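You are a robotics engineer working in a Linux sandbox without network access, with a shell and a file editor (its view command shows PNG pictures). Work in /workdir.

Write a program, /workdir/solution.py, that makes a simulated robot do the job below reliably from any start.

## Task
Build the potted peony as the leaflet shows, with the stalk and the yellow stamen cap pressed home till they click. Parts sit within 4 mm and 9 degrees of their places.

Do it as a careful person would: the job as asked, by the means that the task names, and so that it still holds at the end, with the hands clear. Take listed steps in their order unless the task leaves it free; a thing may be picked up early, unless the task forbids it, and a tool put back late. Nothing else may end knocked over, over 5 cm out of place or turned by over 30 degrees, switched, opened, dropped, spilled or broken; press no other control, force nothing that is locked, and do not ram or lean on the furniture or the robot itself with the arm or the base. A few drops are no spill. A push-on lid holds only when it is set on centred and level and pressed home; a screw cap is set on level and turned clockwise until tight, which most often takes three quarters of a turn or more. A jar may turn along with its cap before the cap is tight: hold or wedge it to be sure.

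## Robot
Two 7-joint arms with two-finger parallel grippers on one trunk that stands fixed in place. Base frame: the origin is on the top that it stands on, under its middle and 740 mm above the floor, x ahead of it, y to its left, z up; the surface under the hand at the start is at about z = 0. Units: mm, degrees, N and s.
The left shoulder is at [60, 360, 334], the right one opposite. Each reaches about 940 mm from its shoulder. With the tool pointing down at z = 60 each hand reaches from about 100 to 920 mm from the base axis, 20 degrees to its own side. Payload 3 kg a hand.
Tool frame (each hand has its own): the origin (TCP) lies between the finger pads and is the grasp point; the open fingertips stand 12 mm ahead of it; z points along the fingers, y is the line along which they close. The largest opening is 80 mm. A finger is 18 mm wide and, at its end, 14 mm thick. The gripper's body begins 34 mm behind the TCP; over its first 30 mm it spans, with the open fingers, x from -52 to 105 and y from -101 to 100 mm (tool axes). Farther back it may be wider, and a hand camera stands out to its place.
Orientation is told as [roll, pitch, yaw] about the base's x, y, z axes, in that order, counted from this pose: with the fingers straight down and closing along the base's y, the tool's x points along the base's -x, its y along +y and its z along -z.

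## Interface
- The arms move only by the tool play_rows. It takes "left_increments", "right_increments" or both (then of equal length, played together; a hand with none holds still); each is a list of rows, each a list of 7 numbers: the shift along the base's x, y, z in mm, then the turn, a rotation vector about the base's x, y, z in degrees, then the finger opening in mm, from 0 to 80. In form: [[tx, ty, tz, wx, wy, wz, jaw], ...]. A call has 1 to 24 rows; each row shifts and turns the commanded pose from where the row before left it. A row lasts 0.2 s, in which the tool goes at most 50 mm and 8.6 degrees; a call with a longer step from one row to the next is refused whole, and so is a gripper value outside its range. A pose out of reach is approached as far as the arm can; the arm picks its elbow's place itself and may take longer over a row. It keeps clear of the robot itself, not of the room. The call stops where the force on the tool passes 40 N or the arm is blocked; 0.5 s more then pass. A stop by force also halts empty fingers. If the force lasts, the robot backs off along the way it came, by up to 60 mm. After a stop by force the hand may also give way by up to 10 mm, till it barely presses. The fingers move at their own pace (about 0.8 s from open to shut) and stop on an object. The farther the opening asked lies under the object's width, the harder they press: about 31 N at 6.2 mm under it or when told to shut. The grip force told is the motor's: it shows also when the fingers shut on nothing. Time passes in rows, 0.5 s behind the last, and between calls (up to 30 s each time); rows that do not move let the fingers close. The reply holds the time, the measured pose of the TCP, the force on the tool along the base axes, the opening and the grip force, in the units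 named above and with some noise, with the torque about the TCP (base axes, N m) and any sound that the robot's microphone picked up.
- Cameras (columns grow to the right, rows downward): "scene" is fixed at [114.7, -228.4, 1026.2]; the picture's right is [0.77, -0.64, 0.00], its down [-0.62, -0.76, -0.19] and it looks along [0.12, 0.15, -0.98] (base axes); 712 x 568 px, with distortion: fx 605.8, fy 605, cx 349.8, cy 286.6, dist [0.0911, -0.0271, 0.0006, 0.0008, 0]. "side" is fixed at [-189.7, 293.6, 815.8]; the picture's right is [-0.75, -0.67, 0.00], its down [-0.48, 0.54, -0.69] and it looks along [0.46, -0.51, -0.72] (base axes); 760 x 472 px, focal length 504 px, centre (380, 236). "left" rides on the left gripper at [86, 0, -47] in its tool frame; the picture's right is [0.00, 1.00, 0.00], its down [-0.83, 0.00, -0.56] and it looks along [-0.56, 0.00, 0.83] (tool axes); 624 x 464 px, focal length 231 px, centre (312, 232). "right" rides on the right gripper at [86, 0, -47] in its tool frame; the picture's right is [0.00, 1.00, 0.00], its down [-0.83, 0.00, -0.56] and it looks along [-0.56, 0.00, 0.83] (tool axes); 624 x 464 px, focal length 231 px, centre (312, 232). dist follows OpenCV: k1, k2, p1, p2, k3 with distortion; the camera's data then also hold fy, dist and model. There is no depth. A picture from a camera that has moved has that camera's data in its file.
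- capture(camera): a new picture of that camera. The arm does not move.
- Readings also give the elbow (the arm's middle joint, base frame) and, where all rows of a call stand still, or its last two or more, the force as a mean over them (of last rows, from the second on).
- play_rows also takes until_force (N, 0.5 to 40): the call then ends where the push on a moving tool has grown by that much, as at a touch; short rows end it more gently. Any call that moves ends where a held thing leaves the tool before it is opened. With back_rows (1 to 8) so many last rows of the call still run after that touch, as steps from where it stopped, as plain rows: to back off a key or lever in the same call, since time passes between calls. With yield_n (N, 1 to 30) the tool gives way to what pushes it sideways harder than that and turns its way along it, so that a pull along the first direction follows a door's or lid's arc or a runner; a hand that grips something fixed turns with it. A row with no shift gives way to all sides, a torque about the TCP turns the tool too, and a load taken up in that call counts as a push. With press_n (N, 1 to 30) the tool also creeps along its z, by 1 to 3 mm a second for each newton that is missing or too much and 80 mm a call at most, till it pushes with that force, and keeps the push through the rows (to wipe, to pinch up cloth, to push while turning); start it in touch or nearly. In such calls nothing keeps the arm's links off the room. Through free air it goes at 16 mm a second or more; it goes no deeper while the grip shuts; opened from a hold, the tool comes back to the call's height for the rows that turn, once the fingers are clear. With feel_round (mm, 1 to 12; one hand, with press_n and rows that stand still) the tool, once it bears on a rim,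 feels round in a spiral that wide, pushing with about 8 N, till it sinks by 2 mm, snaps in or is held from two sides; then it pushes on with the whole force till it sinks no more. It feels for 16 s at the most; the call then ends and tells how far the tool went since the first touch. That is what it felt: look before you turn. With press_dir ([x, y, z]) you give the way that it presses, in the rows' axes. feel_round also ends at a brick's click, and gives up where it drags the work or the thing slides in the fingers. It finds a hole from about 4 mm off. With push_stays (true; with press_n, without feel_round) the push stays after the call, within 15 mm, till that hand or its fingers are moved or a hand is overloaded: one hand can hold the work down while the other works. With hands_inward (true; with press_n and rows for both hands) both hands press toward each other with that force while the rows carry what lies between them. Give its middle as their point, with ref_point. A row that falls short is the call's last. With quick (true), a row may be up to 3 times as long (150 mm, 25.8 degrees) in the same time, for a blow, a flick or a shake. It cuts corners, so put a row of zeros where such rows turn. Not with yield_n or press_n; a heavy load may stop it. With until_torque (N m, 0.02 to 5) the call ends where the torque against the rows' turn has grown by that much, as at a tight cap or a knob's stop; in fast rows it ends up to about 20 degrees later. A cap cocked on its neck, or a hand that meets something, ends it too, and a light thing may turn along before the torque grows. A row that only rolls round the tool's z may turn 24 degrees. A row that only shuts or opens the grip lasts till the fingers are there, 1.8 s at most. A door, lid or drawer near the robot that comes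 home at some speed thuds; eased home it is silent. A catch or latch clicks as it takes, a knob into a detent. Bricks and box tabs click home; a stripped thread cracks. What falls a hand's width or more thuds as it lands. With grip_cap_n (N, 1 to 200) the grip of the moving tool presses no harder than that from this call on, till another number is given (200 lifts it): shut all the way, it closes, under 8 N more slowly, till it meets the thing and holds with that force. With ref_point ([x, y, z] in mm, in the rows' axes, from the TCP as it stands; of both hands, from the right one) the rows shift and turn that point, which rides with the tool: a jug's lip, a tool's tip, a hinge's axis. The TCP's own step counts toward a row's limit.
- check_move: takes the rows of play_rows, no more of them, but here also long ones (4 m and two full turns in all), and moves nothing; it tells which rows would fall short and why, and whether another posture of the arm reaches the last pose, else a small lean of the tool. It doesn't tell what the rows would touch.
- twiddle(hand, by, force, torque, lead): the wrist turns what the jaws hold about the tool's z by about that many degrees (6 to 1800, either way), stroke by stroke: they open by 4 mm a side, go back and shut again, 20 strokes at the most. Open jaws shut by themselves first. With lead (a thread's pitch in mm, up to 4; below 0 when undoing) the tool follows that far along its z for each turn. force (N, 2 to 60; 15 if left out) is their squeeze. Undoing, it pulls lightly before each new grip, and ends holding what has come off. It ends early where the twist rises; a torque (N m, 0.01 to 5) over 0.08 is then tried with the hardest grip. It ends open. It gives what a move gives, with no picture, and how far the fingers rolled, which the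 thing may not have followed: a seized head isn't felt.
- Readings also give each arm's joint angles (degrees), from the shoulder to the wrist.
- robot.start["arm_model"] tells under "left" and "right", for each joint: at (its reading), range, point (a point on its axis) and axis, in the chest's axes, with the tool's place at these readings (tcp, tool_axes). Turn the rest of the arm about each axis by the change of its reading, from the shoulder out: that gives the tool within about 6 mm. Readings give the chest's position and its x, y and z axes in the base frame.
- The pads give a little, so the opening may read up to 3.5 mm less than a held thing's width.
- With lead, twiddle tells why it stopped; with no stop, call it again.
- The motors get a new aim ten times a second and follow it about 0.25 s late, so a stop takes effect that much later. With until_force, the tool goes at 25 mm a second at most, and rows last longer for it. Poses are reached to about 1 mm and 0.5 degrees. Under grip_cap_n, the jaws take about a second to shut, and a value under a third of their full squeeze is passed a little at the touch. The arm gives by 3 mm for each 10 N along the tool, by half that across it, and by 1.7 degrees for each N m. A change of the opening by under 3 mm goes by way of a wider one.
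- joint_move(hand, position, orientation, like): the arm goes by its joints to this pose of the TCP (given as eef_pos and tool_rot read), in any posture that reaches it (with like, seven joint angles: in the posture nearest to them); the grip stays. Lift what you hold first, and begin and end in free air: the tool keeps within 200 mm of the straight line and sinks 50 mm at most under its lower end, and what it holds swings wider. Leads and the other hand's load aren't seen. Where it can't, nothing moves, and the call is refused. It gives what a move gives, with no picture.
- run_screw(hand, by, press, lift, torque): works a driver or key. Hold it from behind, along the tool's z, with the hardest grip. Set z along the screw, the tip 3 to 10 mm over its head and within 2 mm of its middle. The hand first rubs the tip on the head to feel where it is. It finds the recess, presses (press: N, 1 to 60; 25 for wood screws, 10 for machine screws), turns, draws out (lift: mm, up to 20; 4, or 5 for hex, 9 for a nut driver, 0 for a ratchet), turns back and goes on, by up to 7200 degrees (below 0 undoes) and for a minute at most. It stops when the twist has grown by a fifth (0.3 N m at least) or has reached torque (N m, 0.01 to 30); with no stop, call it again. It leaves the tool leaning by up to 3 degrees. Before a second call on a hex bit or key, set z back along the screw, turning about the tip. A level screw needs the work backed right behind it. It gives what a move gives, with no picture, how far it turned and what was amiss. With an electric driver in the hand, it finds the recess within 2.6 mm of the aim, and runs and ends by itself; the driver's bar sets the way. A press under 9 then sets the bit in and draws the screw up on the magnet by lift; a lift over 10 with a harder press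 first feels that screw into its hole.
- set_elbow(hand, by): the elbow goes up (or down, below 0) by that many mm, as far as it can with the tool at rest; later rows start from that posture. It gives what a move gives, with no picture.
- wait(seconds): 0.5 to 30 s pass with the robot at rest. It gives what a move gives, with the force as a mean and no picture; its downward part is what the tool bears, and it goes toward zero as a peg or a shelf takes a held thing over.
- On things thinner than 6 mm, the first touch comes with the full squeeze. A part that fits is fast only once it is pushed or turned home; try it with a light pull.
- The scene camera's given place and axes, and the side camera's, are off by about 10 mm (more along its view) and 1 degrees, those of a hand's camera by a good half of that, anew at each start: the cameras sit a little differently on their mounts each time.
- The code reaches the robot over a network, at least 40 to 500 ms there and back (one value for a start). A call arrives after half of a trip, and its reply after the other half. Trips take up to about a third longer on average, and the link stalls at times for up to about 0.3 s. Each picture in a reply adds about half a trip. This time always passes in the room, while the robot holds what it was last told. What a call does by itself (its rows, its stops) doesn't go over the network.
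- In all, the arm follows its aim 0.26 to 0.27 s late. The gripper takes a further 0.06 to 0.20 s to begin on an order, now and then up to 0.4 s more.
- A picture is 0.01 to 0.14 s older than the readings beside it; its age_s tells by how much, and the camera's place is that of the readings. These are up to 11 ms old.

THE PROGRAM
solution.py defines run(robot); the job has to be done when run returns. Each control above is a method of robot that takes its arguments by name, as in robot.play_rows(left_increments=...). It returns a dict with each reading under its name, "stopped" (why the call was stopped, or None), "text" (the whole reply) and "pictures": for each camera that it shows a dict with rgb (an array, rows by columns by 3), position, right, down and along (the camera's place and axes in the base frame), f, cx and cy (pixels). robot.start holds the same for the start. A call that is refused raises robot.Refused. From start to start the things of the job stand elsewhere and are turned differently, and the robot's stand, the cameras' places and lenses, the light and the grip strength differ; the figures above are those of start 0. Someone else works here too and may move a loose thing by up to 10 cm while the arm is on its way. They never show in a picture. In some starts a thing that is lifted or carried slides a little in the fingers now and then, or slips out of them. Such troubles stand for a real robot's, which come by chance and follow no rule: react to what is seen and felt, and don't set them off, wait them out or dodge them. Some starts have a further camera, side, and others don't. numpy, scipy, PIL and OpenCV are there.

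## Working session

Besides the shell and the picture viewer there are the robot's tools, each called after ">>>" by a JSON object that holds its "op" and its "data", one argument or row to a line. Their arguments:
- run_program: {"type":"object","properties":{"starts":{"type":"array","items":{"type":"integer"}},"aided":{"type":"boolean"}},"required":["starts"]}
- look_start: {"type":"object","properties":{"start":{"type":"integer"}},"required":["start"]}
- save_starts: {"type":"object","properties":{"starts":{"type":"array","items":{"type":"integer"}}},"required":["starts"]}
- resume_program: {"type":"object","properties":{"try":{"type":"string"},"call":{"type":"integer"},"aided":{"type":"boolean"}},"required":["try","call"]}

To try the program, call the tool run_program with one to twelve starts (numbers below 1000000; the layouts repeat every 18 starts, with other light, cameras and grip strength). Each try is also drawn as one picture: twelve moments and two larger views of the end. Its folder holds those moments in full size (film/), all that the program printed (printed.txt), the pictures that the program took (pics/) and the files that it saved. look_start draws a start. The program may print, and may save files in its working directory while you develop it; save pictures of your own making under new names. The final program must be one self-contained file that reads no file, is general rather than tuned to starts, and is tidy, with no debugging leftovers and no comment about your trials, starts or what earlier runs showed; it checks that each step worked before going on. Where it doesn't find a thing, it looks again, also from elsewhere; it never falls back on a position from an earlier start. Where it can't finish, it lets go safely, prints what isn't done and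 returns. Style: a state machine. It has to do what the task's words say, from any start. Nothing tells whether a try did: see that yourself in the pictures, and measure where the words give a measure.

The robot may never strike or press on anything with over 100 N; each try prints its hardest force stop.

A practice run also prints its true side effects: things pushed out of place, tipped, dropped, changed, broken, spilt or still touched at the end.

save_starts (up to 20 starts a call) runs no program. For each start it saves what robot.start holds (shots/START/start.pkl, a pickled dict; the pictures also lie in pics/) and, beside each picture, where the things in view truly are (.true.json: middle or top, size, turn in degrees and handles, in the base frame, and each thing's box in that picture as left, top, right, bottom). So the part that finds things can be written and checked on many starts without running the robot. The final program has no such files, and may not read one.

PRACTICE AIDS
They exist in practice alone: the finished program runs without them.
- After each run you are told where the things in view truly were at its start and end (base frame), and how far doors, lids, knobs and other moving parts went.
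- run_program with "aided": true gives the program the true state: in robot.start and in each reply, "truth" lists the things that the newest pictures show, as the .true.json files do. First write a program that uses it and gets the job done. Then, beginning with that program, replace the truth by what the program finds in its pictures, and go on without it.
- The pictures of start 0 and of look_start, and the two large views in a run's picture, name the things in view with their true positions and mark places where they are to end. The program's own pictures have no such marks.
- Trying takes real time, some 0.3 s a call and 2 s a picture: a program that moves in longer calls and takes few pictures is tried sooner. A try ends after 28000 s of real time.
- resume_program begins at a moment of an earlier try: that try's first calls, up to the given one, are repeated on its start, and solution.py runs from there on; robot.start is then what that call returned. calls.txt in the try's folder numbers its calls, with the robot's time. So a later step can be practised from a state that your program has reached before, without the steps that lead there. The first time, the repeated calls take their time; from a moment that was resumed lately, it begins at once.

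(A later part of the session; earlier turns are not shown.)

```bash
cd /workdir; cat src/10_geometry.py src/20_arm.py
```

```text
"""Builds the potted peony of the leaflet.

Lengths are in mm and angles in degrees; a pose is a 4 x 4 matrix in the base frame. The pose of a part has its
origin in the middle of the part's foot and its z along the part's bore, upward in the finished plant.
"""
import itertools
from dataclasses import dataclass, replace
from functools import cached_property

import cv2
import numpy as np
from scipy.interpolate import CubicSpline
from scipy.optimize import least_squares
from scipy.spatial.distance import cdist
from scipy.spatial.transform import Rotation

X, Y, Z = np.eye(3)
FAR = 3000
PLENTY = 45
HANDS = ("left", "right")
OTHER = {"left": "right", "right": "left"}
SIDE = {"left": 1, "right": -1}


class Setback(Exception):
    """A step did not work; the state machine decides how to go on."""


class Refusal(Setback):
    """A move was not made, for want of a free way or because the robot would not make it."""


# ---------------------------------------------------------------------------------------------------- geometry

def unit(v):
    return np.asarray(v, float) / np.linalg.norm(v, axis=-1, keepdims=True)


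def angle_between(a, b):
    return np.degrees(np.arccos(np.clip(np.sum(unit(a) * unit(b), -1), -1, 1)))


def heading(azimuth, elevation=0.0):
    a, e = np.broadcast_arrays(np.radians(azimuth), np.radians(elevation))
    return np.stack([np.cos(a) * np.cos(e), np.sin(a) * np.cos(e), np.sin(e)], -1)


def azimuth_of(v):
    return np.degrees(np.arctan2(v[1], v[0]))


def pose(place=(0, 0, 0), rotation=np.eye(3)):
    result = np.eye(4)
    result[:3, :3], result[:3, 3] = rotation, place
    return result


def turn(axis, degrees):
    """The rotation about an axis through the origin, for one angle or an array of them."""
    x, y, z = unit(axis)
    k = np.array([[0, -z, y], [z, 0, -x], [-y, x, 0]])
    a = np.radians(degrees)[..., None, None]
    result = np.zeros(np.shape(degrees) + (4, 4)) + np.eye(4)
    result[..., :3, :3] += np.sin(a) * k + (1 - np.cos(a)) * (k @ k)
    return result


def inverse(p):
    return pose(-p[:3, :3].T @ p[:3, 3], p[:3, :3].T)


def apply(p, points):
    return np.asarray(points, float) @ p[:3, :3].T + p[:3, 3]


def shifted(p, by):
    return pose(p[:3, 3] + by, p[:3, :3])


def with_axis(p, axis):
    """The pose turned the shortest way, about its origin, so that its z lies along the axis."""
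    across = np.cross(p[:3, 2], unit(axis))
    if np.linalg.norm(across) < 1e-9:
        across = p[:3, 0]
    return pose(p[:3, 3], turn(across, angle_between(p[:3, 2], axis))[:3, :3] @ p[:3, :3])


def end_for_end(p, length):
    return p @ pose(length * Z) @ turn(X, 180.0)


def tilt_of(p):
    return angle_between(p[:3, 2], Z)


def lies(p):
    return 60 < tilt_of(p) < 120


def overturned(p):
    return tilt_of(p) >= 120


def difference(a, b):
    """The shift and the rotation vector that lead from pose a to pose b."""
    return b[:3, 3] - a[:3, 3], Rotation.from_matrix(b[:3, :3] @ a[:3, :3].T).as_rotvec(degrees=True)


def alike(a, b):
    return np.linalg.norm(a[:3, 3] - b[:3, 3]) < 4 and np.abs(a[:3, :3] - b[:3, :3]).max() < 0.08


def between(a, b, share):
    shift, twist = difference(a, b)
    return pose(a[:3, 3] + share * shift, Rotation.from_rotvec(share * twist, degrees=True).as_matrix() @ a[:3, :3])


def circle(radius, z, count):
    return heading(np.arange(count) * 360 / count) * radius + z * Z


def balls(start, end, count, radius):
    """A row of spheres, each given as x, y, z and radius."""
    return np.c_[np.linspace(start, end, count), np.full(count, float(radius))]


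def moved_balls(p, spheres):
    return np.c_[apply(p, spheres[:, :3]), spheres[:, 3]]


def riding(poses, spheres):
    """The centres of the spheres, in a row for each of the poses that they ride on."""
    return spheres[:, :3] @ poses[:, :3, :3].transpose(0, 2, 1) + poses[:, None, :3, 3]


@dataclass
class Solid:
    """A box with rounded upright edges; with no width and depth, a cylinder."""
    at: np.ndarray
    half: tuple
    radius: float = 0.0


class Solids:
    """A number of solids, laid out for measuring against all of them at once."""

    def __init__(self, solids):
        self.at = np.reshape([s.at for s in solids], (-1, 4, 4))
        self.half, self.radius = np.reshape([s.half for s in solids], (-1, 3)), np.array([s.radius for s in solids])
        span = np.einsum("sij,sj->si", np.abs(self.at[:, :3, :3]), self.half + self.radius[:, None] * (X + Y)) + PLENTY
        self.low, self.high = self.at[:, :3, 3] - span, self.at[:, :3, 3] + span

    def clearances(self, centres, radii):
        """The least room, up to PLENTY, between the solids and each row of spheres."""
        points, sizes = centres.reshape(-1, 3), np.broadcast_to(radii, centres.shape[:-1]).ravel()
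        near = np.ones((len(self.at), len(points)), bool)
        for axis, low, high in zip(points.T, self.low.T, self.high.T):
            near &= (axis + sizes > low[:, None]) & (axis - sizes < high[:, None])
        s, p = np.nonzero(near)
        x, y, z = (np.abs(np.einsum("nij,ni->nj", self.at[s, :3, :3], points[p] - self.at[s, :3, 3])) - self.half[s]).T
        flat = np.hypot(np.maximum(x, 0), np.maximum(y, 0)) + np.minimum(np.maximum(x, y), 0) - self.radius[s]
        apart = np.hypot(np.maximum(flat, 0), np.maximum(z, 0)) + np.minimum(np.maximum(flat, z), 0)
        room = np.full(len(points), float(PLENTY))
        np.minimum.at(room, p, apart - sizes[p])
        return room.reshape(centres.shape[:-1]).min(-1)


def sphere_clearances(spheres, centres, radii):
    """The least room, up to PLENTY, between these spheres and each row of others."""
    points, sizes = centres.reshape(-1, 3), np.broadcast_to(radii, centres.shape[:-1]).reshape(-1, 1)
    low, high = spheres[:, :3] - spheres[:, 3:] - PLENTY, spheres[:, :3] + spheres[:, 3:] + PLENTY
    met = ((high > (points - sizes).min(0)) & (low < (points + sizes).max(0))).all(1)
    room = np.full(len(points), float(PLENTY))
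    if met.any():
        near = ((points + sizes > low[met].min(0)) & (points - sizes < high[met].max(0))).all(1)
        room[near] = (cdist(points[near], spheres[met, :3]) - spheres[met, 3]).min(1) - sizes[near, 0]
    return np.minimum(room.reshape(centres.shape[:-1]).min(-1), PLENTY)


def least_gaps(centres, radii, some, others):
    """The least room between two choices of the spheres in each row."""
    a, b = centres[:, some], centres[:, others]
    squares = (a ** 2).sum(-1)[..., None] + (b ** 2).sum(-1)[:, None] - 2 * a @ b.transpose(0, 2, 1)
    return (np.sqrt(np.abs(squares)) - radii[some, None] - radii[others]).min((1, 2))


def box(at, low, high):
    low, high = np.array(low, float), np.array(high, float)
    return Solid(at @ pose((low + high) / 2), tuple((high - low) / 2))


def cylinder(at, radius, bottom, top):
    return Solid(at @ pose((0, 0, (bottom + top) / 2)), (0, 0, (top - bottom) / 2), radius)


# ---------------------------------------------------------------------------------------------------- the arm's shape

DOWN = np.diag([-1.0, 1.0, -1.0])
FINGERTIP = 12.5
LINKS = [(0, 333, 0), (0, 0, -90), (0, 316, 90), (82.5, 0, 90), (-82.5, 384, -90), (0, 0, 90), (88, 0, 90)]
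FLANGE_TO_TOOL = pose((0, 0, 207)) @ turn(Z, 135.0)
JOINT_SIGNS = {"left": (-1, 1, -1, -1, -1, -1, -1), "right": (1, 1, 1, -1, 1, -1, 1)}
JOINT_ZEROS = np.array([0, 0, 0, 0, 0, 180, 45.0])
LEAN_BACK = 55
JOINT_LEVERS = np.array([11, 12, 8, 10, 4.5, 5, 2.2])
LINK_BALLS = [
    np.r_[balls((-12, 0, 10), (-75, 0, 10), 2, 100), balls((0, 0, 110), (0, 0, 110), 1, 70)],
    np.r_[balls((0, -75, 0), (0, -25, 0), 2, 66), balls((0, -10, -90), (0, 0, -160), 2, 66)],
    np.r_[balls((0, 0, 75), (0, 0, 25), 2, 66), balls((0, -90, 15), (0, -170, 0), 3, 66)],
    np.r_[balls((0, 0, -100), (20, 10, -55), 2, 64), balls((82, 55, 0), (82, 15, 0), 2, 64)],
    np.r_[balls((0, 0, 55), (0, 0, 15), 2, 64), balls((-82, 100, 0), (-60, 55, 10), 2, 64)],
    np.r_[balls((0, 0, -225), (0, 25, -185), 2, 62), balls((0, 65, -145), (0, 85, -55), 4, 44),
          balls((0, 78, 0), (0, 35, 0), 2, 58)],
    np.r_[balls((0, 0, 5), (45, 5, 5), 2, 55), balls((88, 35, 0), (88, -15, 0), 3, 54)],
    np.r_[balls((0, 0, 78), (0, 0, 78), 1, 52), balls((-52, -52, 80), (52, 52, 80), 5, 32)],
]
LINK_MIRRORS = [(1, -1, 1, 1), (1, -1, 1, 1), (1, 1, -1, 1), (1, -1, 1, 1), (1, 1, -1, 1), (1, -1, 1, 1),
                (1, 1, -1, 1), (1, 1, 1, 1)]
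PALM_BALLS = np.r_[
    balls((0, -70, -67), (0, 70, -67), 7, 33), balls((0, -72, -96), (0, 72, -96), 5, 35),
    balls((11, -89, -45), (11, 89, -45), 9, 12), balls((-11, -89, -45), (-11, 89, -45), 9, 12),
    balls((0, -88, -62), (0, -88, -110), 3, 19), balls((0, 88, -62), (0, 88, -110), 3, 19),
    balls((-41, -11, -54), (-41, -11, -76), 2, 14), balls((-41, 11, -54), (-41, 11, -76), 2, 14)]
CAMERA_BALLS = np.r_[balls((95, -8, -64), (95, 8, -64), 2, 21.5), balls((74, 0, -77), (44, 0, -94), 3, 12)]
WRIST_BALLS = balls((0, 0, -130), (0, 0, -205), 2, 50)
FINGER_BALLS = np.r_[
    balls((-7, 2, FINGERTIP - 2), (7, 2, FINGERTIP - 2), 2, 2),
    balls((-7, 12, FINGERTIP - 2), (7, 12, FINGERTIP - 2), 2, 2),
    balls((0, 7, 3), (0, 8, -6), 2, 8.5), balls((0, 14, -17), (0, 17, -28), 2, 11)]


def finger_balls(opening):
    finger = FINGER_BALLS + [0, opening / 2, 0, 0]
    return np.r_[finger, finger * [1, -1, 1, 1]]


def hand_balls(opening):
    return np.r_[PALM_BALLS, CAMERA_BALLS, finger_balls(opening)]


def tool_pose(place, angles):
    return pose(place, Rotation.from_euler("xyz", angles, degrees=True).as_matrix() @ DOWN)


def tool_angles(p):
    r = p[:3, :3] @ DOWN
    pitch = np.arctan2(-r[2, 0], np.hypot(r[0, 0], r[1, 0]))
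    yaw = np.arctan2(r[1, 0], r[0, 0])
    rest = turn(Z, -np.degrees(yaw))[:3, :3] @ r
    return np.degrees([np.arctan2(-rest[1, 2], rest[1, 1]), pitch, yaw])


class Kinematics:
    """One arm's joints: where its links are, and which postures reach a pose."""

    def __init__(self, hand, start):
        model = start["arm_model"][hand]
        self.signs = np.array(JOINT_SIGNS[hand])
        self.low, self.high = np.array(model["range"], float).T
        self.low[1] = max(self.low[1], -LEAN_BACK)
        self.shoulder = np.add(model["point"][0], start["chest position"])
        self.foot = pose(self.shoulder - LINKS[0][1] * Z)
        self.link_balls = [b * (mirror if hand == "left" else 1) for b, mirror in zip(LINK_BALLS, LINK_MIRRORS)]
        self.mounts = np.array([turn(X, float(twist)) @ pose((length, 0, height)) for length, height, twist in LINKS])

    def frames(self, postures):
        """The poses of the foot, the seven links and the tool, for each posture."""
        turns = self.mounts @ turn(Z, np.atleast_2d(postures) * self.signs + JOINT_ZEROS)
        chain = [np.broadcast_to(self.foot, (len(turns), 4, 4))]
        for joint in range(7):
            chain.append(chain[-1] @ turns[:, joint])
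        return np.stack(chain + [chain[-1] @ FLANGE_TO_TOOL], 1)

    def tool(self, posture):
        return self.frames(posture)[0, -1]

    def elbow(self, posture):
        return self.frames(posture)[0, 4, :3, 3]

    def slack(self, postures):
        """How far the joint nearest to its limit is from it."""
        return np.minimum(postures - self.low, self.high - postures).min(-1)

    def solutions(self, tool):
        """All postures that reach the tool pose, for a row of angles of the last joint."""
        def rz(a):
            return turn(Z, np.degrees(a))[..., :3, :3]

        quarter = np.array([X, -Z, Y])
        offset, upper, fore, wrist = LINKS[3][0], LINKS[2][1], LINKS[4][1], LINKS[6][0]
        flange = tool @ inverse(FLANGE_TO_TOOL)
        q7 = np.radians(np.arange(-160, 161, 4.0))
        r6 = flange[:3, :3] @ rz(-q7) @ quarter.T
        reach = self.shoulder - flange[:3, 3] + wrist * r6[:, :, 0]
        a, b = np.hypot(offset, upper), np.hypot(offset, fore)
        bend = (a * a + b * b - (reach ** 2).sum(1)) / (2 * a * b)
        q4 = np.arccos(np.clip(bend, -1, 1)) - np.pi - np.arctan(offset / upper) - np.arctan(offset / fore)
        ux = offset - offset * np.cos(q4) - upper * np.sin(q4)
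        uy = offset * np.sin(q4) - upper * np.cos(q4) - fore
        seen = np.einsum("nij,ni->nj", r6, reach)
        sine = seen[:, 2] / ux
        possible = (np.abs(bend) < 1) & (np.abs(sine) < 1)
        found = []
        for q5 in np.arcsin(np.clip(sine, -1, 1)), np.pi - np.arcsin(np.clip(sine, -1, 1)):
            q6 = np.arctan2(uy, ux * np.cos(q5)) - np.arctan2(seen[:, 1], seen[:, 0])
            r3 = r6 @ rz(-q6) @ quarter.T @ rz(-q5) @ quarter @ rz(-q4) @ quarter.T
            q1, q2 = np.arctan2(r3[:, 1, 2], r3[:, 0, 2]), np.arccos(np.clip(r3[:, 2, 2], -1, 1))
            q3 = np.arctan2(r3[:, 2, 1], -r3[:, 2, 0])
            for shoulder in (q1, q2, q3), (q1 + np.pi, -q2, q3 + np.pi):
                found.append(np.stack([*shoulder, q4, q5, q6, q7], 1)[possible])
        middle = (self.low + self.high) / 2
        postures = ((np.degrees(np.concatenate(found)) - JOINT_ZEROS) * self.signs - middle + 180) % 360 - 180 + middle
        return postures[self.slack(postures) > 3]

    def follow(self, posture, tools):
        """The postures that the arm passes when the tool goes through the poses, or None where it cannot."""
        passed = [posture]
        for tool in tools:
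            for _ in range(7):
                frames = self.frames(posture)[0]
                miss = np.concatenate(difference(frames[-1], tool))
                if np.abs(miss).max() < 0.1:
                    break
                axes = frames[1:8, :3, 2] * self.signs[:, None]
                rates = np.c_[np.radians(np.cross(axes, frames[-1, :3, 3] - frames[1:8, :3, 3])), axes]
                willing = rates * np.clip(np.minimum(posture - self.low, self.high - posture) / 20, 0.05, 1)[:, None]
                posture = posture + willing @ np.linalg.solve(rates.T @ willing + 1e-3 * np.eye(6), miss)
            if np.abs(miss).max() > 0.1 or self.slack(posture) < 3 or np.linalg.norm(posture - passed[-1]) > 25:
                return None
            passed.append(posture)
        return np.array(passed[1:])

    def body(self, postures, on_tool):
        """Centres and radii of the spheres of the arm and of what rides on its tool, and the link of each."""
        frames, groups = self.frames(postures), self.link_balls + [on_tool]
        centres = [riding(frames[:, k], group) for k, group in enumerate(groups)]
        links = np.repeat(np.arange(len(groups)), [len(g) for g in groups])
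        return np.concatenate(centres, 1), np.concatenate(groups)[:, 3], links
```

```bash
cd /workdir; cat src/40_motion.py
```

```text
# ---------------------------------------------------------------------------------------------------- the room

MAT_HALF = np.array([145, 280])
MAT_TOP = 8
HOLDER = np.array([115, -250, 0])
PEGS = [(5, 85, 0), (85, 70, 0)]


def robot_stand():
    base = pose()
    return [cylinder(base, 54, 0, 47), Solid(pose(35 * Z), (30, 30, 35), 12), cylinder(base, 36, 0, 90),
            box(base, (-90, -30, 80), (73, 30, 113)), box(base, (-90, -37, 80), (0, 37, 137)), cylinder(base, 24, 0, 1200)]


def walls(mat):
    """The walls and the shelf, and the room behind the robot, which it does not see."""
    return [box(mat, (375, -FAR, 0), (FAR, FAR, FAR)), box(mat, (-FAR, -FAR, 0), (FAR, -635, FAR)),
            box(mat, (170, -FAR, 680), (FAR, FAR, FAR)), box(pose(), (-FAR, -FAR, 0), (-300, FAR, FAR))]


def leaflet_frame(mat):
    return mat @ pose((158, 0, 0)) @ turn(Y, 29.5)


def furniture(mat):
    """What stands round the mat: walls and shelf, the leaflet on its stand, the basket and the folded shirts."""
    return walls(mat) + [box(leaflet_frame(mat), (0, -214, 0), (16, 214, 313)),
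                         box(mat, (160, -214, 0), (375, 214, 9)), box(mat, (250, -175, 0), (375, 175, 160)),
                         box(mat, (300, -175, 0), (375, 175, 270)), Solid(mat @ pose((131, -480, 33)), (120, 120, 33), 15),
                         box(mat, (-15, 298, 0), (195, 540, 50))]


def table_and_mat(mat):
    return [box(pose(), (-FAR, -FAR, -FAR), (FAR, FAR, 0)), box(mat, (*(-MAT_HALF - 2), 0), (*(MAT_HALF + 2), MAT_TOP)),
            cylinder(mat @ pose(HOLDER), 19, 0, 38)] + [cylinder(mat @ pose(peg), 6, 0, 24) for peg in PEGS]


def beyond_mat(mat, points):
    return (np.abs(apply(inverse(mat), points)[..., :2]) - MAT_HALF).max(-1)


def on_the_ground(mat, points):
    return points * [1, 1, 0] + np.multiply.outer(beyond_mat(mat, points) < 0, MAT_TOP * Z)


def unseen_parts(mat):
    """What to keep out of before the parts have been found."""
    return [box(mat, (-400, -500, 0), (300, 500, 100)), cylinder(mat @ pose(HOLDER), 40, 0, 235)]


def unknown_room():
    """What to keep out of before the mat has been seen."""
    base = pose()
    return [box(base, (-FAR, -FAR, -FAR), (FAR, FAR, 0)), box(base, (250, -FAR, 0), (FAR, FAR, 270)),
            box(base, (690, -FAR, 0), (FAR, FAR, FAR)), box(base, (-FAR, -FAR, 0), (FAR, -540, FAR)),
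            box(base, (485, -FAR, 680), (FAR, FAR, FAR))]


# ---------------------------------------------------------------------------------------------------- moving

ARM_ROOM = 10
TRAVEL_ROOM = 22
TIGHT_ROOM = 9
VIEW_ROOM = 20
SNUG = 0.5
SELF_ROOM = 18
TOUCH = 3.0
BUMP = 6.0
GENTLE_GRIP = 8.0
FULL_GRIP = 200.0
WIDE_OPEN = 80.0
OPEN_POSTURE = np.array([0, -30, 0, 120, 0, 80, 0.0])
BENDS = np.concatenate([reach * heading(np.arange(0, 360, 30), rise) for reach in (40, 75) for rise in (10, 40, 65)])


@dataclass
class Option:
    """A way to do something: the tool travels to the path's first pose, slides along it, and may go onward from there."""
    cost: float
    path: list
    opening: float = WIDE_OPEN
    onward: list = ()
    detail: object = None
    posture: np.ndarray = None


def along(path):
    """Poses on the straight lines through the path, after its first."""
    return [between(a, b, share) for a, b in zip(path, path[1:]) for share in (1 / 3, 2 / 3, 1)]


class Planner:
    """Collision checks and plans for one arm, while all else stays where it is."""

    def __init__(self, arms, hand):
        self.arms, self.hand, self.arm, self.now = arms, hand, arms.kinematics[hand], arms.posture(hand)
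        self.solids = Solids(arms.solids())
        self.other_arm = np.r_[arms.spheres(OTHER[hand]), arms.claimed[OTHER[hand]]] + [0, 0, 0, 6]

    def hand_gaps(self, tools, spheres, solids):
        """The least room that spheres on the tool have to the solids and the other arm, for each tool pose."""
        centres = riding(np.asarray(tools), spheres)
        return np.minimum(solids.clearances(centres, spheres[:, 3]),
                          sphere_clearances(self.other_arm, centres, spheres[:, 3]))

    def gaps(self, postures, on_tool, solids):
        """The least room that the arm has to the solids, the other arm and itself, for each posture."""
        centres, radii, links = self.arm.body(postures, on_tool)
        moving = links >= 2
        room = [solids.clearances(centres[:, moving], radii[moving] + ARM_ROOM * (links[moving] < 7)),
                sphere_clearances(self.other_arm, centres[:, moving], radii[moving])]
        for near, far, least in ((links <= 2, links >= 6, self.arms.self_room[self.hand]), (links <= 2, links == 5, 10),
                                 (links == 5, links == 8, -12)):
            room.append(3 * (least_gaps(centres, radii, near, far) - least))
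        return np.min(room, 0)

    def glide(self, posture, path, opening, solids):
        """The postures in which the bare hand slides along the path, or None where it cannot."""
        passed = self.arm.follow(posture, along(path))
        return passed if passed is not None and self.gaps(passed, hand_balls(opening), solids).min() >= SNUG else None

    def bends(self, near, opening, load, solids):
        """Poses with some room, from which the bare hand can slide to this one, and get back with its load."""
        tools = np.tile(near, (5, len(BENDS), 1, 1))
        tools[..., :3, 3] += np.multiply.outer([0.1, 0.25, 0.5, 0.75, 1], BENDS)
        gaps = np.minimum(self.hand_gaps(np.concatenate(tools), hand_balls(opening), self.solids),
                          self.hand_gaps(np.concatenate(tools), load, solids) + 4).reshape(5, -1)
        return tools[-1, (gaps.min(0) > SNUG) & (gaps[-1] > 10)]

    def posture_costs(self, postures):
        travel = np.abs(postures - self.now) @ JOINT_LEVERS / 160
        return travel + 1.5 * np.maximum(0, 18 - self.arm.slack(postures)) + np.abs(postures[:, 2]) / 10

    def with_posture(self, option, solids):
        """The option with the best posture to start it in, or None."""
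        loaded, bare = self.arms.on_tool(self.hand, option.opening), hand_balls(option.opening)
        goal, steps = option.path[-1], along([*option.path, *option.onward])
        room = self.hand_gaps(steps, bare, solids).min() if steps else PLENTY
        if room < SNUG or self.hand_gaps(option.path[:1], loaded, self.solids)[0] < (5 if steps else VIEW_ROOM):
            return None
        postures = self.arm.solutions(goal)
        if not len(postures):
            return None
        postures = postures[np.argsort(self.posture_costs(postures))[:60]]
        gaps = self.gaps(postures, bare, solids) if steps else self.gaps(postures, loaded, self.solids)
        costs = option.cost + self.posture_costs(postures) + 0.5 * np.maximum(0, 32 - gaps) + 3 * max(0, 6 - room)
        for k in [k for k in np.argsort(costs) if gaps[k] > (SNUG if steps else 12)][:15:3]:
            if not steps:
                return replace(option, cost=costs[k], posture=postures[k])
            back = self.glide(postures[k], option.path[::-1], option.opening, solids)
            if back is None or self.gaps(back[-1], loaded, self.solids)[0] < 4:
                continue
            on = self.glide(postures[k], [goal, *option.onward], option.opening, solids) if option.onward else back
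            if on is not None:
                cramped = max(0, 12 - self.arm.slack(np.r_[back, on]).min())
                return replace(option, cost=costs[k] + 1.5 * cramped, posture=back[-1])
        return None

    def feasible(self, options, solids):
        """The options that the arm can carry out, each with its posture, the likely ones first."""
        starts, goals = [np.reshape([o.path[k] for o in options], (-1, 4, 4)) for k in (0, -1)]
        likeness = (starts[:, :3, :3] * self.arms.tool(self.hand)[:3, :3]).sum((1, 2))
        order = np.argsort([o.cost for o in options] + np.degrees(np.arccos(np.clip(likeness / 2 - 0.5, -1, 1))) / 18)
        bulk = np.r_[PALM_BALLS, CAMERA_BALLS, WRIST_BALLS]
        for first in range(0, len(order), 40):
            batch = order[first:first + 40]
            free = (self.hand_gaps(starts[batch], bulk, self.solids) > 5) & (self.hand_gaps(goals[batch], bulk, solids) > 0)
            yield from filter(None, (self.with_posture(options[k], solids) for k in batch[free]))

    def way_into_the_open(self, posture, on_tool):
        """Postures, each a small step on from the one before, that have more and more room."""
        way, room = [posture], self.gaps(posture, on_tool, self.solids)[0]
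        for _ in range(10):
            steps = self.arms.random.normal(size=(60, 7)) * (8 + max(room, 0) / 2) / JOINT_LEVERS
            tried = np.clip(way[-1] + steps, self.arm.low + 4, self.arm.high - 4)
            gaps = self.gaps(tried, on_tool, self.solids)
            if gaps.max() > room:
                way, room = way + [tried[gaps.argmax()]], gaps.max()
            if room > PLENTY - 3:
                break
        return way

    def route(self, goal):
        """Postures that lead to the goal with straight joint moves: two trees grow from the ends till they meet."""
        on_tool, ends, random = self.arms.on_tool(self.hand), [self.now, goal], self.arms.random
        trail = self.arms.trail[self.hand][::-1]
        narrows = np.array(ends + trail)
        least = np.maximum(self.gaps(narrows, on_tool, self.solids) - 2, [-FAR] * 2 + [4] * len(trail))

        def farthest(start, target):
            """How far the straight way from the start to the target is free, as a share of it."""
            shares = np.linspace(0, 1, int(np.abs(target - start) @ JOINT_LEVERS / 24) + 2)
            for first in range(1, len(shares), 24):
                passed = start + shares[first:first + 24, None] * (target - start)
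                need = (least + 0.03 * np.abs(passed[:, None] - narrows) @ JOINT_LEVERS).min(1)
                tight = self.gaps(passed, on_tool, self.solids) < np.minimum(need, room)
                if tight.any():
                    return shares[first + tight.argmax() - 1]
            return 1

        def grow(tree, target, way=None):
            """Adds a branch toward the target to the tree, a list of ways from its root; tells whether it got there."""
            way = way or min(tree, key=lambda w: np.square((w[-1] - target) * JOINT_LEVERS).sum())
            share = farthest(way[-1], target)
            if share > 0:
                tree.append(way + [way[-1] + (share if share == 1 else 0.8 * share) * (target - way[-1])])
            return share == 1

        room = TRAVEL_ROOM
        if farthest(*ends) == 1:
            return [goal]
        trees = [[[end]] for end in ends]
        for tree, end in zip(trees, ends):
            for posture in self.way_into_the_open(end, on_tool)[1:]:
                grow(tree, posture)
        for count in range(220):
            tree, other = trees[count % 2], trees[1 - count % 2]
            if count == 30:
                tree.append([self.now])
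                all(grow(tree, posture, tree[-1]) for posture in trail)
            elif count == 70:
                room = TIGHT_ROOM
            if grow(other, tree[-1][-1]):
                way, route = trees[0][-1] + trees[1][-1][::-1], [self.now]
                while len(way) > 1:
                    way = way[next(k for k in range(len(way) - 1, 0, -1) if k == 1 or farthest(way[0], way[k]) == 1):]
                    route.append(way[0])
                return route[1:]
            about = other[random.integers(len(other))][-1] * 0.7 + 0.3 * random.choice([*ends, OPEN_POSTURE])
            spread = random.uniform(8, 35) * np.array([1, 1, 1, 1, 1.5, 1.2, 1.5])
            tried = np.clip(about + random.normal(size=(12, 7)) * spread, self.arm.low + 6, self.arm.high - 6)
            grow(other, tried[self.gaps(tried, on_tool, self.solids).argmax()])
        return None


class Arms:
    """Both arms: their readings, what stands round them, and their motion."""

    def __init__(self, robot):
        self.robot = robot
        self.reply = robot.start
        self.kinematics = {hand: Kinematics(hand, robot.start) for hand in HANDS}
        self.jaws = dict.fromkeys(HANDS, WIDE_OPEN)
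        self.mount_error = dict.fromkeys(HANDS, pose())
        self.load = dict.fromkeys(HANDS, np.zeros((0, 4)))
        self.claimed = dict.fromkeys(HANDS, np.zeros((0, 4)))
        self.trail = {hand: [] for hand in HANDS}
        self.self_room = dict.fromkeys(HANDS, SELF_ROOM)
        self.out_of_reach = {hand: [] for hand in HANDS}
        self.whim = 0.0
        self.room = unknown_room()
        self.things = {}
        self.way_out = {hand: [] for hand in HANDS}
        self.clicked = self.popped = False
        self.random = np.random.default_rng(0)

    # readings

    def posture(self, hand):
        return np.array(self.reply[hand + "_joint angles"], float)

    def tool(self, hand):
        return tool_pose(self.reply[hand + "_eef_pos"], self.reply[hand + "_tool_rot"])

    def opening(self, hand):
        return self.reply[hand + "_opening"]

    def note(self, reply):
        self.reply, heard = reply, str(reply.get("heard") or "")
        self.clicked |= "snap" in heard or "click" in heard
        self.popped |= "pop" in heard
        return reply["stopped"]

    def spheres(self, hand, loaded=True):
        on_tool = self.on_tool(hand) if loaded else hand_balls(self.opening(hand))
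        centres, radii, _ = self.kinematics[hand].body(self.posture(hand), on_tool)
        return np.c_[centres[0], radii]

    def claim(self, hand, path):
        """Keeps the other arm out of the room that this one will need along the path; None gives the room back."""
        passed = self.kinematics[hand].follow(self.posture(hand), along(path)) if path else None
        self.claimed[hand] = np.zeros((0, 4))
        if passed is not None:
            centres, radii, _ = self.kinematics[hand].body(passed[1::2], self.on_tool(hand))
            self.claimed[hand] = np.concatenate([np.c_[c, radii] for c in centres])

    def on_tool(self, hand, opening=None):
        """Spheres for the hand on its way: with its load, and with no gap between the fingers."""
        opening = self.opening(hand) if opening is None else opening
        gap = [balls((0, -opening / 3, z), (0, opening / 3, z), 3, 12) for z in (0, -20)]
        return np.concatenate([hand_balls(opening), self.load[hand]] + gap)

    def capture(self, hand):
        tool = self.tool(hand)
        fingers = moved_balls(tool, finger_balls(self.opening(hand)))
        blockers = np.r_[fingers, self.spheres(OTHER[hand], loaded=False)]
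        picture = Picture(hand, self.robot.capture(camera=hand)["pictures"][hand], self.mount_error[hand], tool, blockers)
        dbg_picture(picture)  #DBG
        return picture

    # planning

    def solids(self, ignore=()):
        return self.room + robot_stand() + [s for name, shape in self.things.items() if name not in ignore for s in shape]

    def standing_round(self, ignore):
        """All solids but the first two, which are the table and the mat."""
        return Solids(self.solids(ignore)[2:])

    def start_afresh(self):
        """Drops what the setbacks of one step have taught."""
        self.self_room = dict.fromkeys(HANDS, SELF_ROOM)
        self.out_of_reach = {hand: [] for hand in HANDS}
        self.whim = 0.0

    def can_slide(self, hand, path, opening):
        return Planner(self, hand).glide(self.posture(hand), path, opening, Solids(self.solids())) is not None

    def ranked(self, hand, options, ignore=(), enough=10):
        """Some options that the arm can carry out, each with its posture, the best first.

        The things to ignore count at the first pose only, and so does the load.
        """
        options = [replace(o, cost=o.cost + self.whim * self.random.random()) for o in options
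                   if not any(alike(p, missed) for missed in self.out_of_reach[hand] for p in o.path)]
        found = Planner(self, hand).feasible(options, Solids(self.solids(ignore)))
        return sorted(itertools.islice(found, enough), key=lambda o: o.cost)

    # motion

    def joint_move(self, hand, goal):
        """A straight joint move, in halves where the tool would swing wide or the robot finds it too long."""
        start = self.posture(hand)
        way = self.kinematics[hand].frames(np.linspace(start, goal, 12))[:, -1, :3, 3]
        swing = np.linalg.norm(way - np.linspace(way[0], way[-1], 12), axis=1).max()
        if swing < 110 and min(way[0, 2], way[-1, 2]) - way[:, 2].min() < 25:
            if self.go_to_posture(hand, goal):
                return
            if np.abs(goal - start) @ JOINT_LEVERS < 250:
                self.beware_of(hand, goal)
                raise Refusal("the robot refuses the move")
        self.joint_move(hand, (start + goal) / 2)
        self.joint_move(hand, goal)

    def beware_of(self, hand, posture):
        """Where the robot balks at a tightly folded posture, asks for more room between hand and shoulder than it has."""
        centres, radii, links = self.kinematics[hand].body(posture, hand_balls(self.opening(hand)))
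        room = least_gaps(centres, radii, links <= 2, links >= 6)[0]
        dbg("  beware", hand, room)  #DBG
        if room < PLENTY:
            self.self_room[hand] = max(self.self_room[hand], room + 6)

    def go_to_posture(self, hand, goal):
        """Tells whether the robot made the move."""
        arm = self.kinematics[hand]
        tool = arm.tool(goal)
        _state["from"] = self.posture(hand)  #DBG
        try:
            stopped = self.note(self.robot.joint_move(
                hand=hand, position=tool[:3, 3].tolist(), orientation=tool_angles(tool).tolist(), like=goal.tolist()))
        except self.robot.Refused:
            dbg_joints(hand, goal, self.posture(hand), True)  #DBG
            return False
        dbg_joints(hand, goal, self.posture(hand))  #DBG
        if stopped:
            raise Setback(f"the {hand} arm was stopped on its way: {stopped}")
        if np.linalg.norm(arm.elbow(self.posture(hand)) - arm.elbow(goal)) > 40:
            raise Refusal("the arm took another posture")
        return True

    def travel(self, hand, options):
        """Takes an arm to the start of the first of the ranked options that it can get to."""
        cut_off = []
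        for option in options:
            if len(cut_off) >= 4 or any(np.abs(option.posture - p) @ JOINT_LEVERS < 400 for p in cut_off):
                continue
            route = Planner(self, hand).route(option.posture)
            if route is None:
                dbg("no route")  #DBG
                cut_off.append(option.posture)
                continue
            try:
                for posture in route:
                    self.trail[hand].append(self.posture(hand))
                    self.joint_move(hand, posture)
            except Refusal:
                cut_off.append(option.posture)
                continue
            return option
        if options: dbg("  options", len(options), hand)  #DBG
        raise Refusal("no free way for the arm")

    def rows(self, hand, steps, **limits):
        """Plays steps of shift and turn, with the jaws as last told; tells why they were stopped."""
        rows = [[*map(float, step), self.jaws[hand]] for step in steps]
        for first in range(0, len(rows), 24):
            if self.note(self.robot.play_rows(**{hand + "_increments": rows[first:first + 24]}, **limits)):
                break
        dbg_slid(self, hand)  #DBG
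        return self.reply["stopped"]

    def slide(self, hand, goal, pace=15.0, **limits):
        """Moves the tool in a straight line, by so many mm a row."""
        shift, twist = difference(self.tool(hand), goal)
        count = int(max(np.linalg.norm(shift) / pace, np.linalg.norm(twist) / 5)) + 1
        dbg_slide(self, hand, goal)  #DBG
        stopped = self.rows(hand, [np.r_[shift, twist] / count] * count, **limits)
        if not stopped and np.linalg.norm(difference(self.tool(hand), goal)[0]) > 3:
            self.beware_of(hand, self.posture(hand))
            self.out_of_reach[hand].append(goal)
        return stopped

    def settle(self, hand, goal):
        """Slides to the goal and takes out what is left of the distance."""
        for _ in range(3):
            stopped = self.slide(hand, goal, 5, until_force=BUMP)
            if stopped:
                raise Setback(f"the {hand} hand was stopped: {stopped}")
            shift, twist = difference(self.tool(hand), goal)
            if np.linalg.norm(shift) < 0.45 and np.linalg.norm(twist) < 0.4:
                return
        if np.linalg.norm(shift) > 2:
            raise Setback(f"the {hand} hand fell short")

    def draw_back(self, hand):
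        while self.way_out[hand]:
            if self.slide(hand, self.way_out[hand].pop(0), 10):
                raise Setback(f"the {hand} hand was stopped as it drew back")

    def rest(self, hand, count=1):
        return self.rows(hand, [np.zeros(6)] * count)

    def set_jaws(self, hand, opening):
        if opening != self.jaws[hand] or opening > self.opening(hand) + 2:
            self.jaws[hand] = float(opening)
            self.rest(hand)

    def shut(self, hand, grip):
        """Shuts the fingers; for a shallow grip gently, and with their tips pressed down as far as they go."""
        limits = dict(grip_cap_n=GENTLE_GRIP, press_n=TOUCH) if grip.shallow else dict(grip_cap_n=FULL_GRIP)
        rows = [[0.0] * 6 + [jaws] for jaws in [self.jaws[hand]] * 5 * grip.shallow + [0.0, 0.0]]
        self.jaws[hand] = 0.0
        self.note(self.robot.play_rows(**{hand + "_increments": rows}, **limits))
        self.rest(hand)

    def go_home(self, hand):
        homes = [Option(k, [tool_pose((x, SIDE[hand] * y, z), (0, 0, 0))])
                 for k, (x, y, z) in enumerate([(360, 370, 400), (400, 330, 420), (420, 380, 380)])]
        if all(np.linalg.norm(self.tool(hand)[:3, 3] - home.path[0][:3, 3]) > 5 for home in homes):
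            self.travel(hand, self.ranked(hand, homes))
        self.trail[hand].clear()
        if not len(self.load[hand]):
            self.set_jaws(hand, WIDE_OPEN)

    def park(self, hand):
        """Takes the arm out of the way; where the other one bars its way, that one goes first."""
        try:
            self.go_home(hand)
        except Refusal:
            self.go_home(OTHER[hand])
            self.go_home(hand)

    def look(self, hand, views):
        """Takes a picture from the first of the ranked views that the arm can get to."""
        self.travel(hand, views)
        self.rest(hand)
        return self.capture(hand)
```

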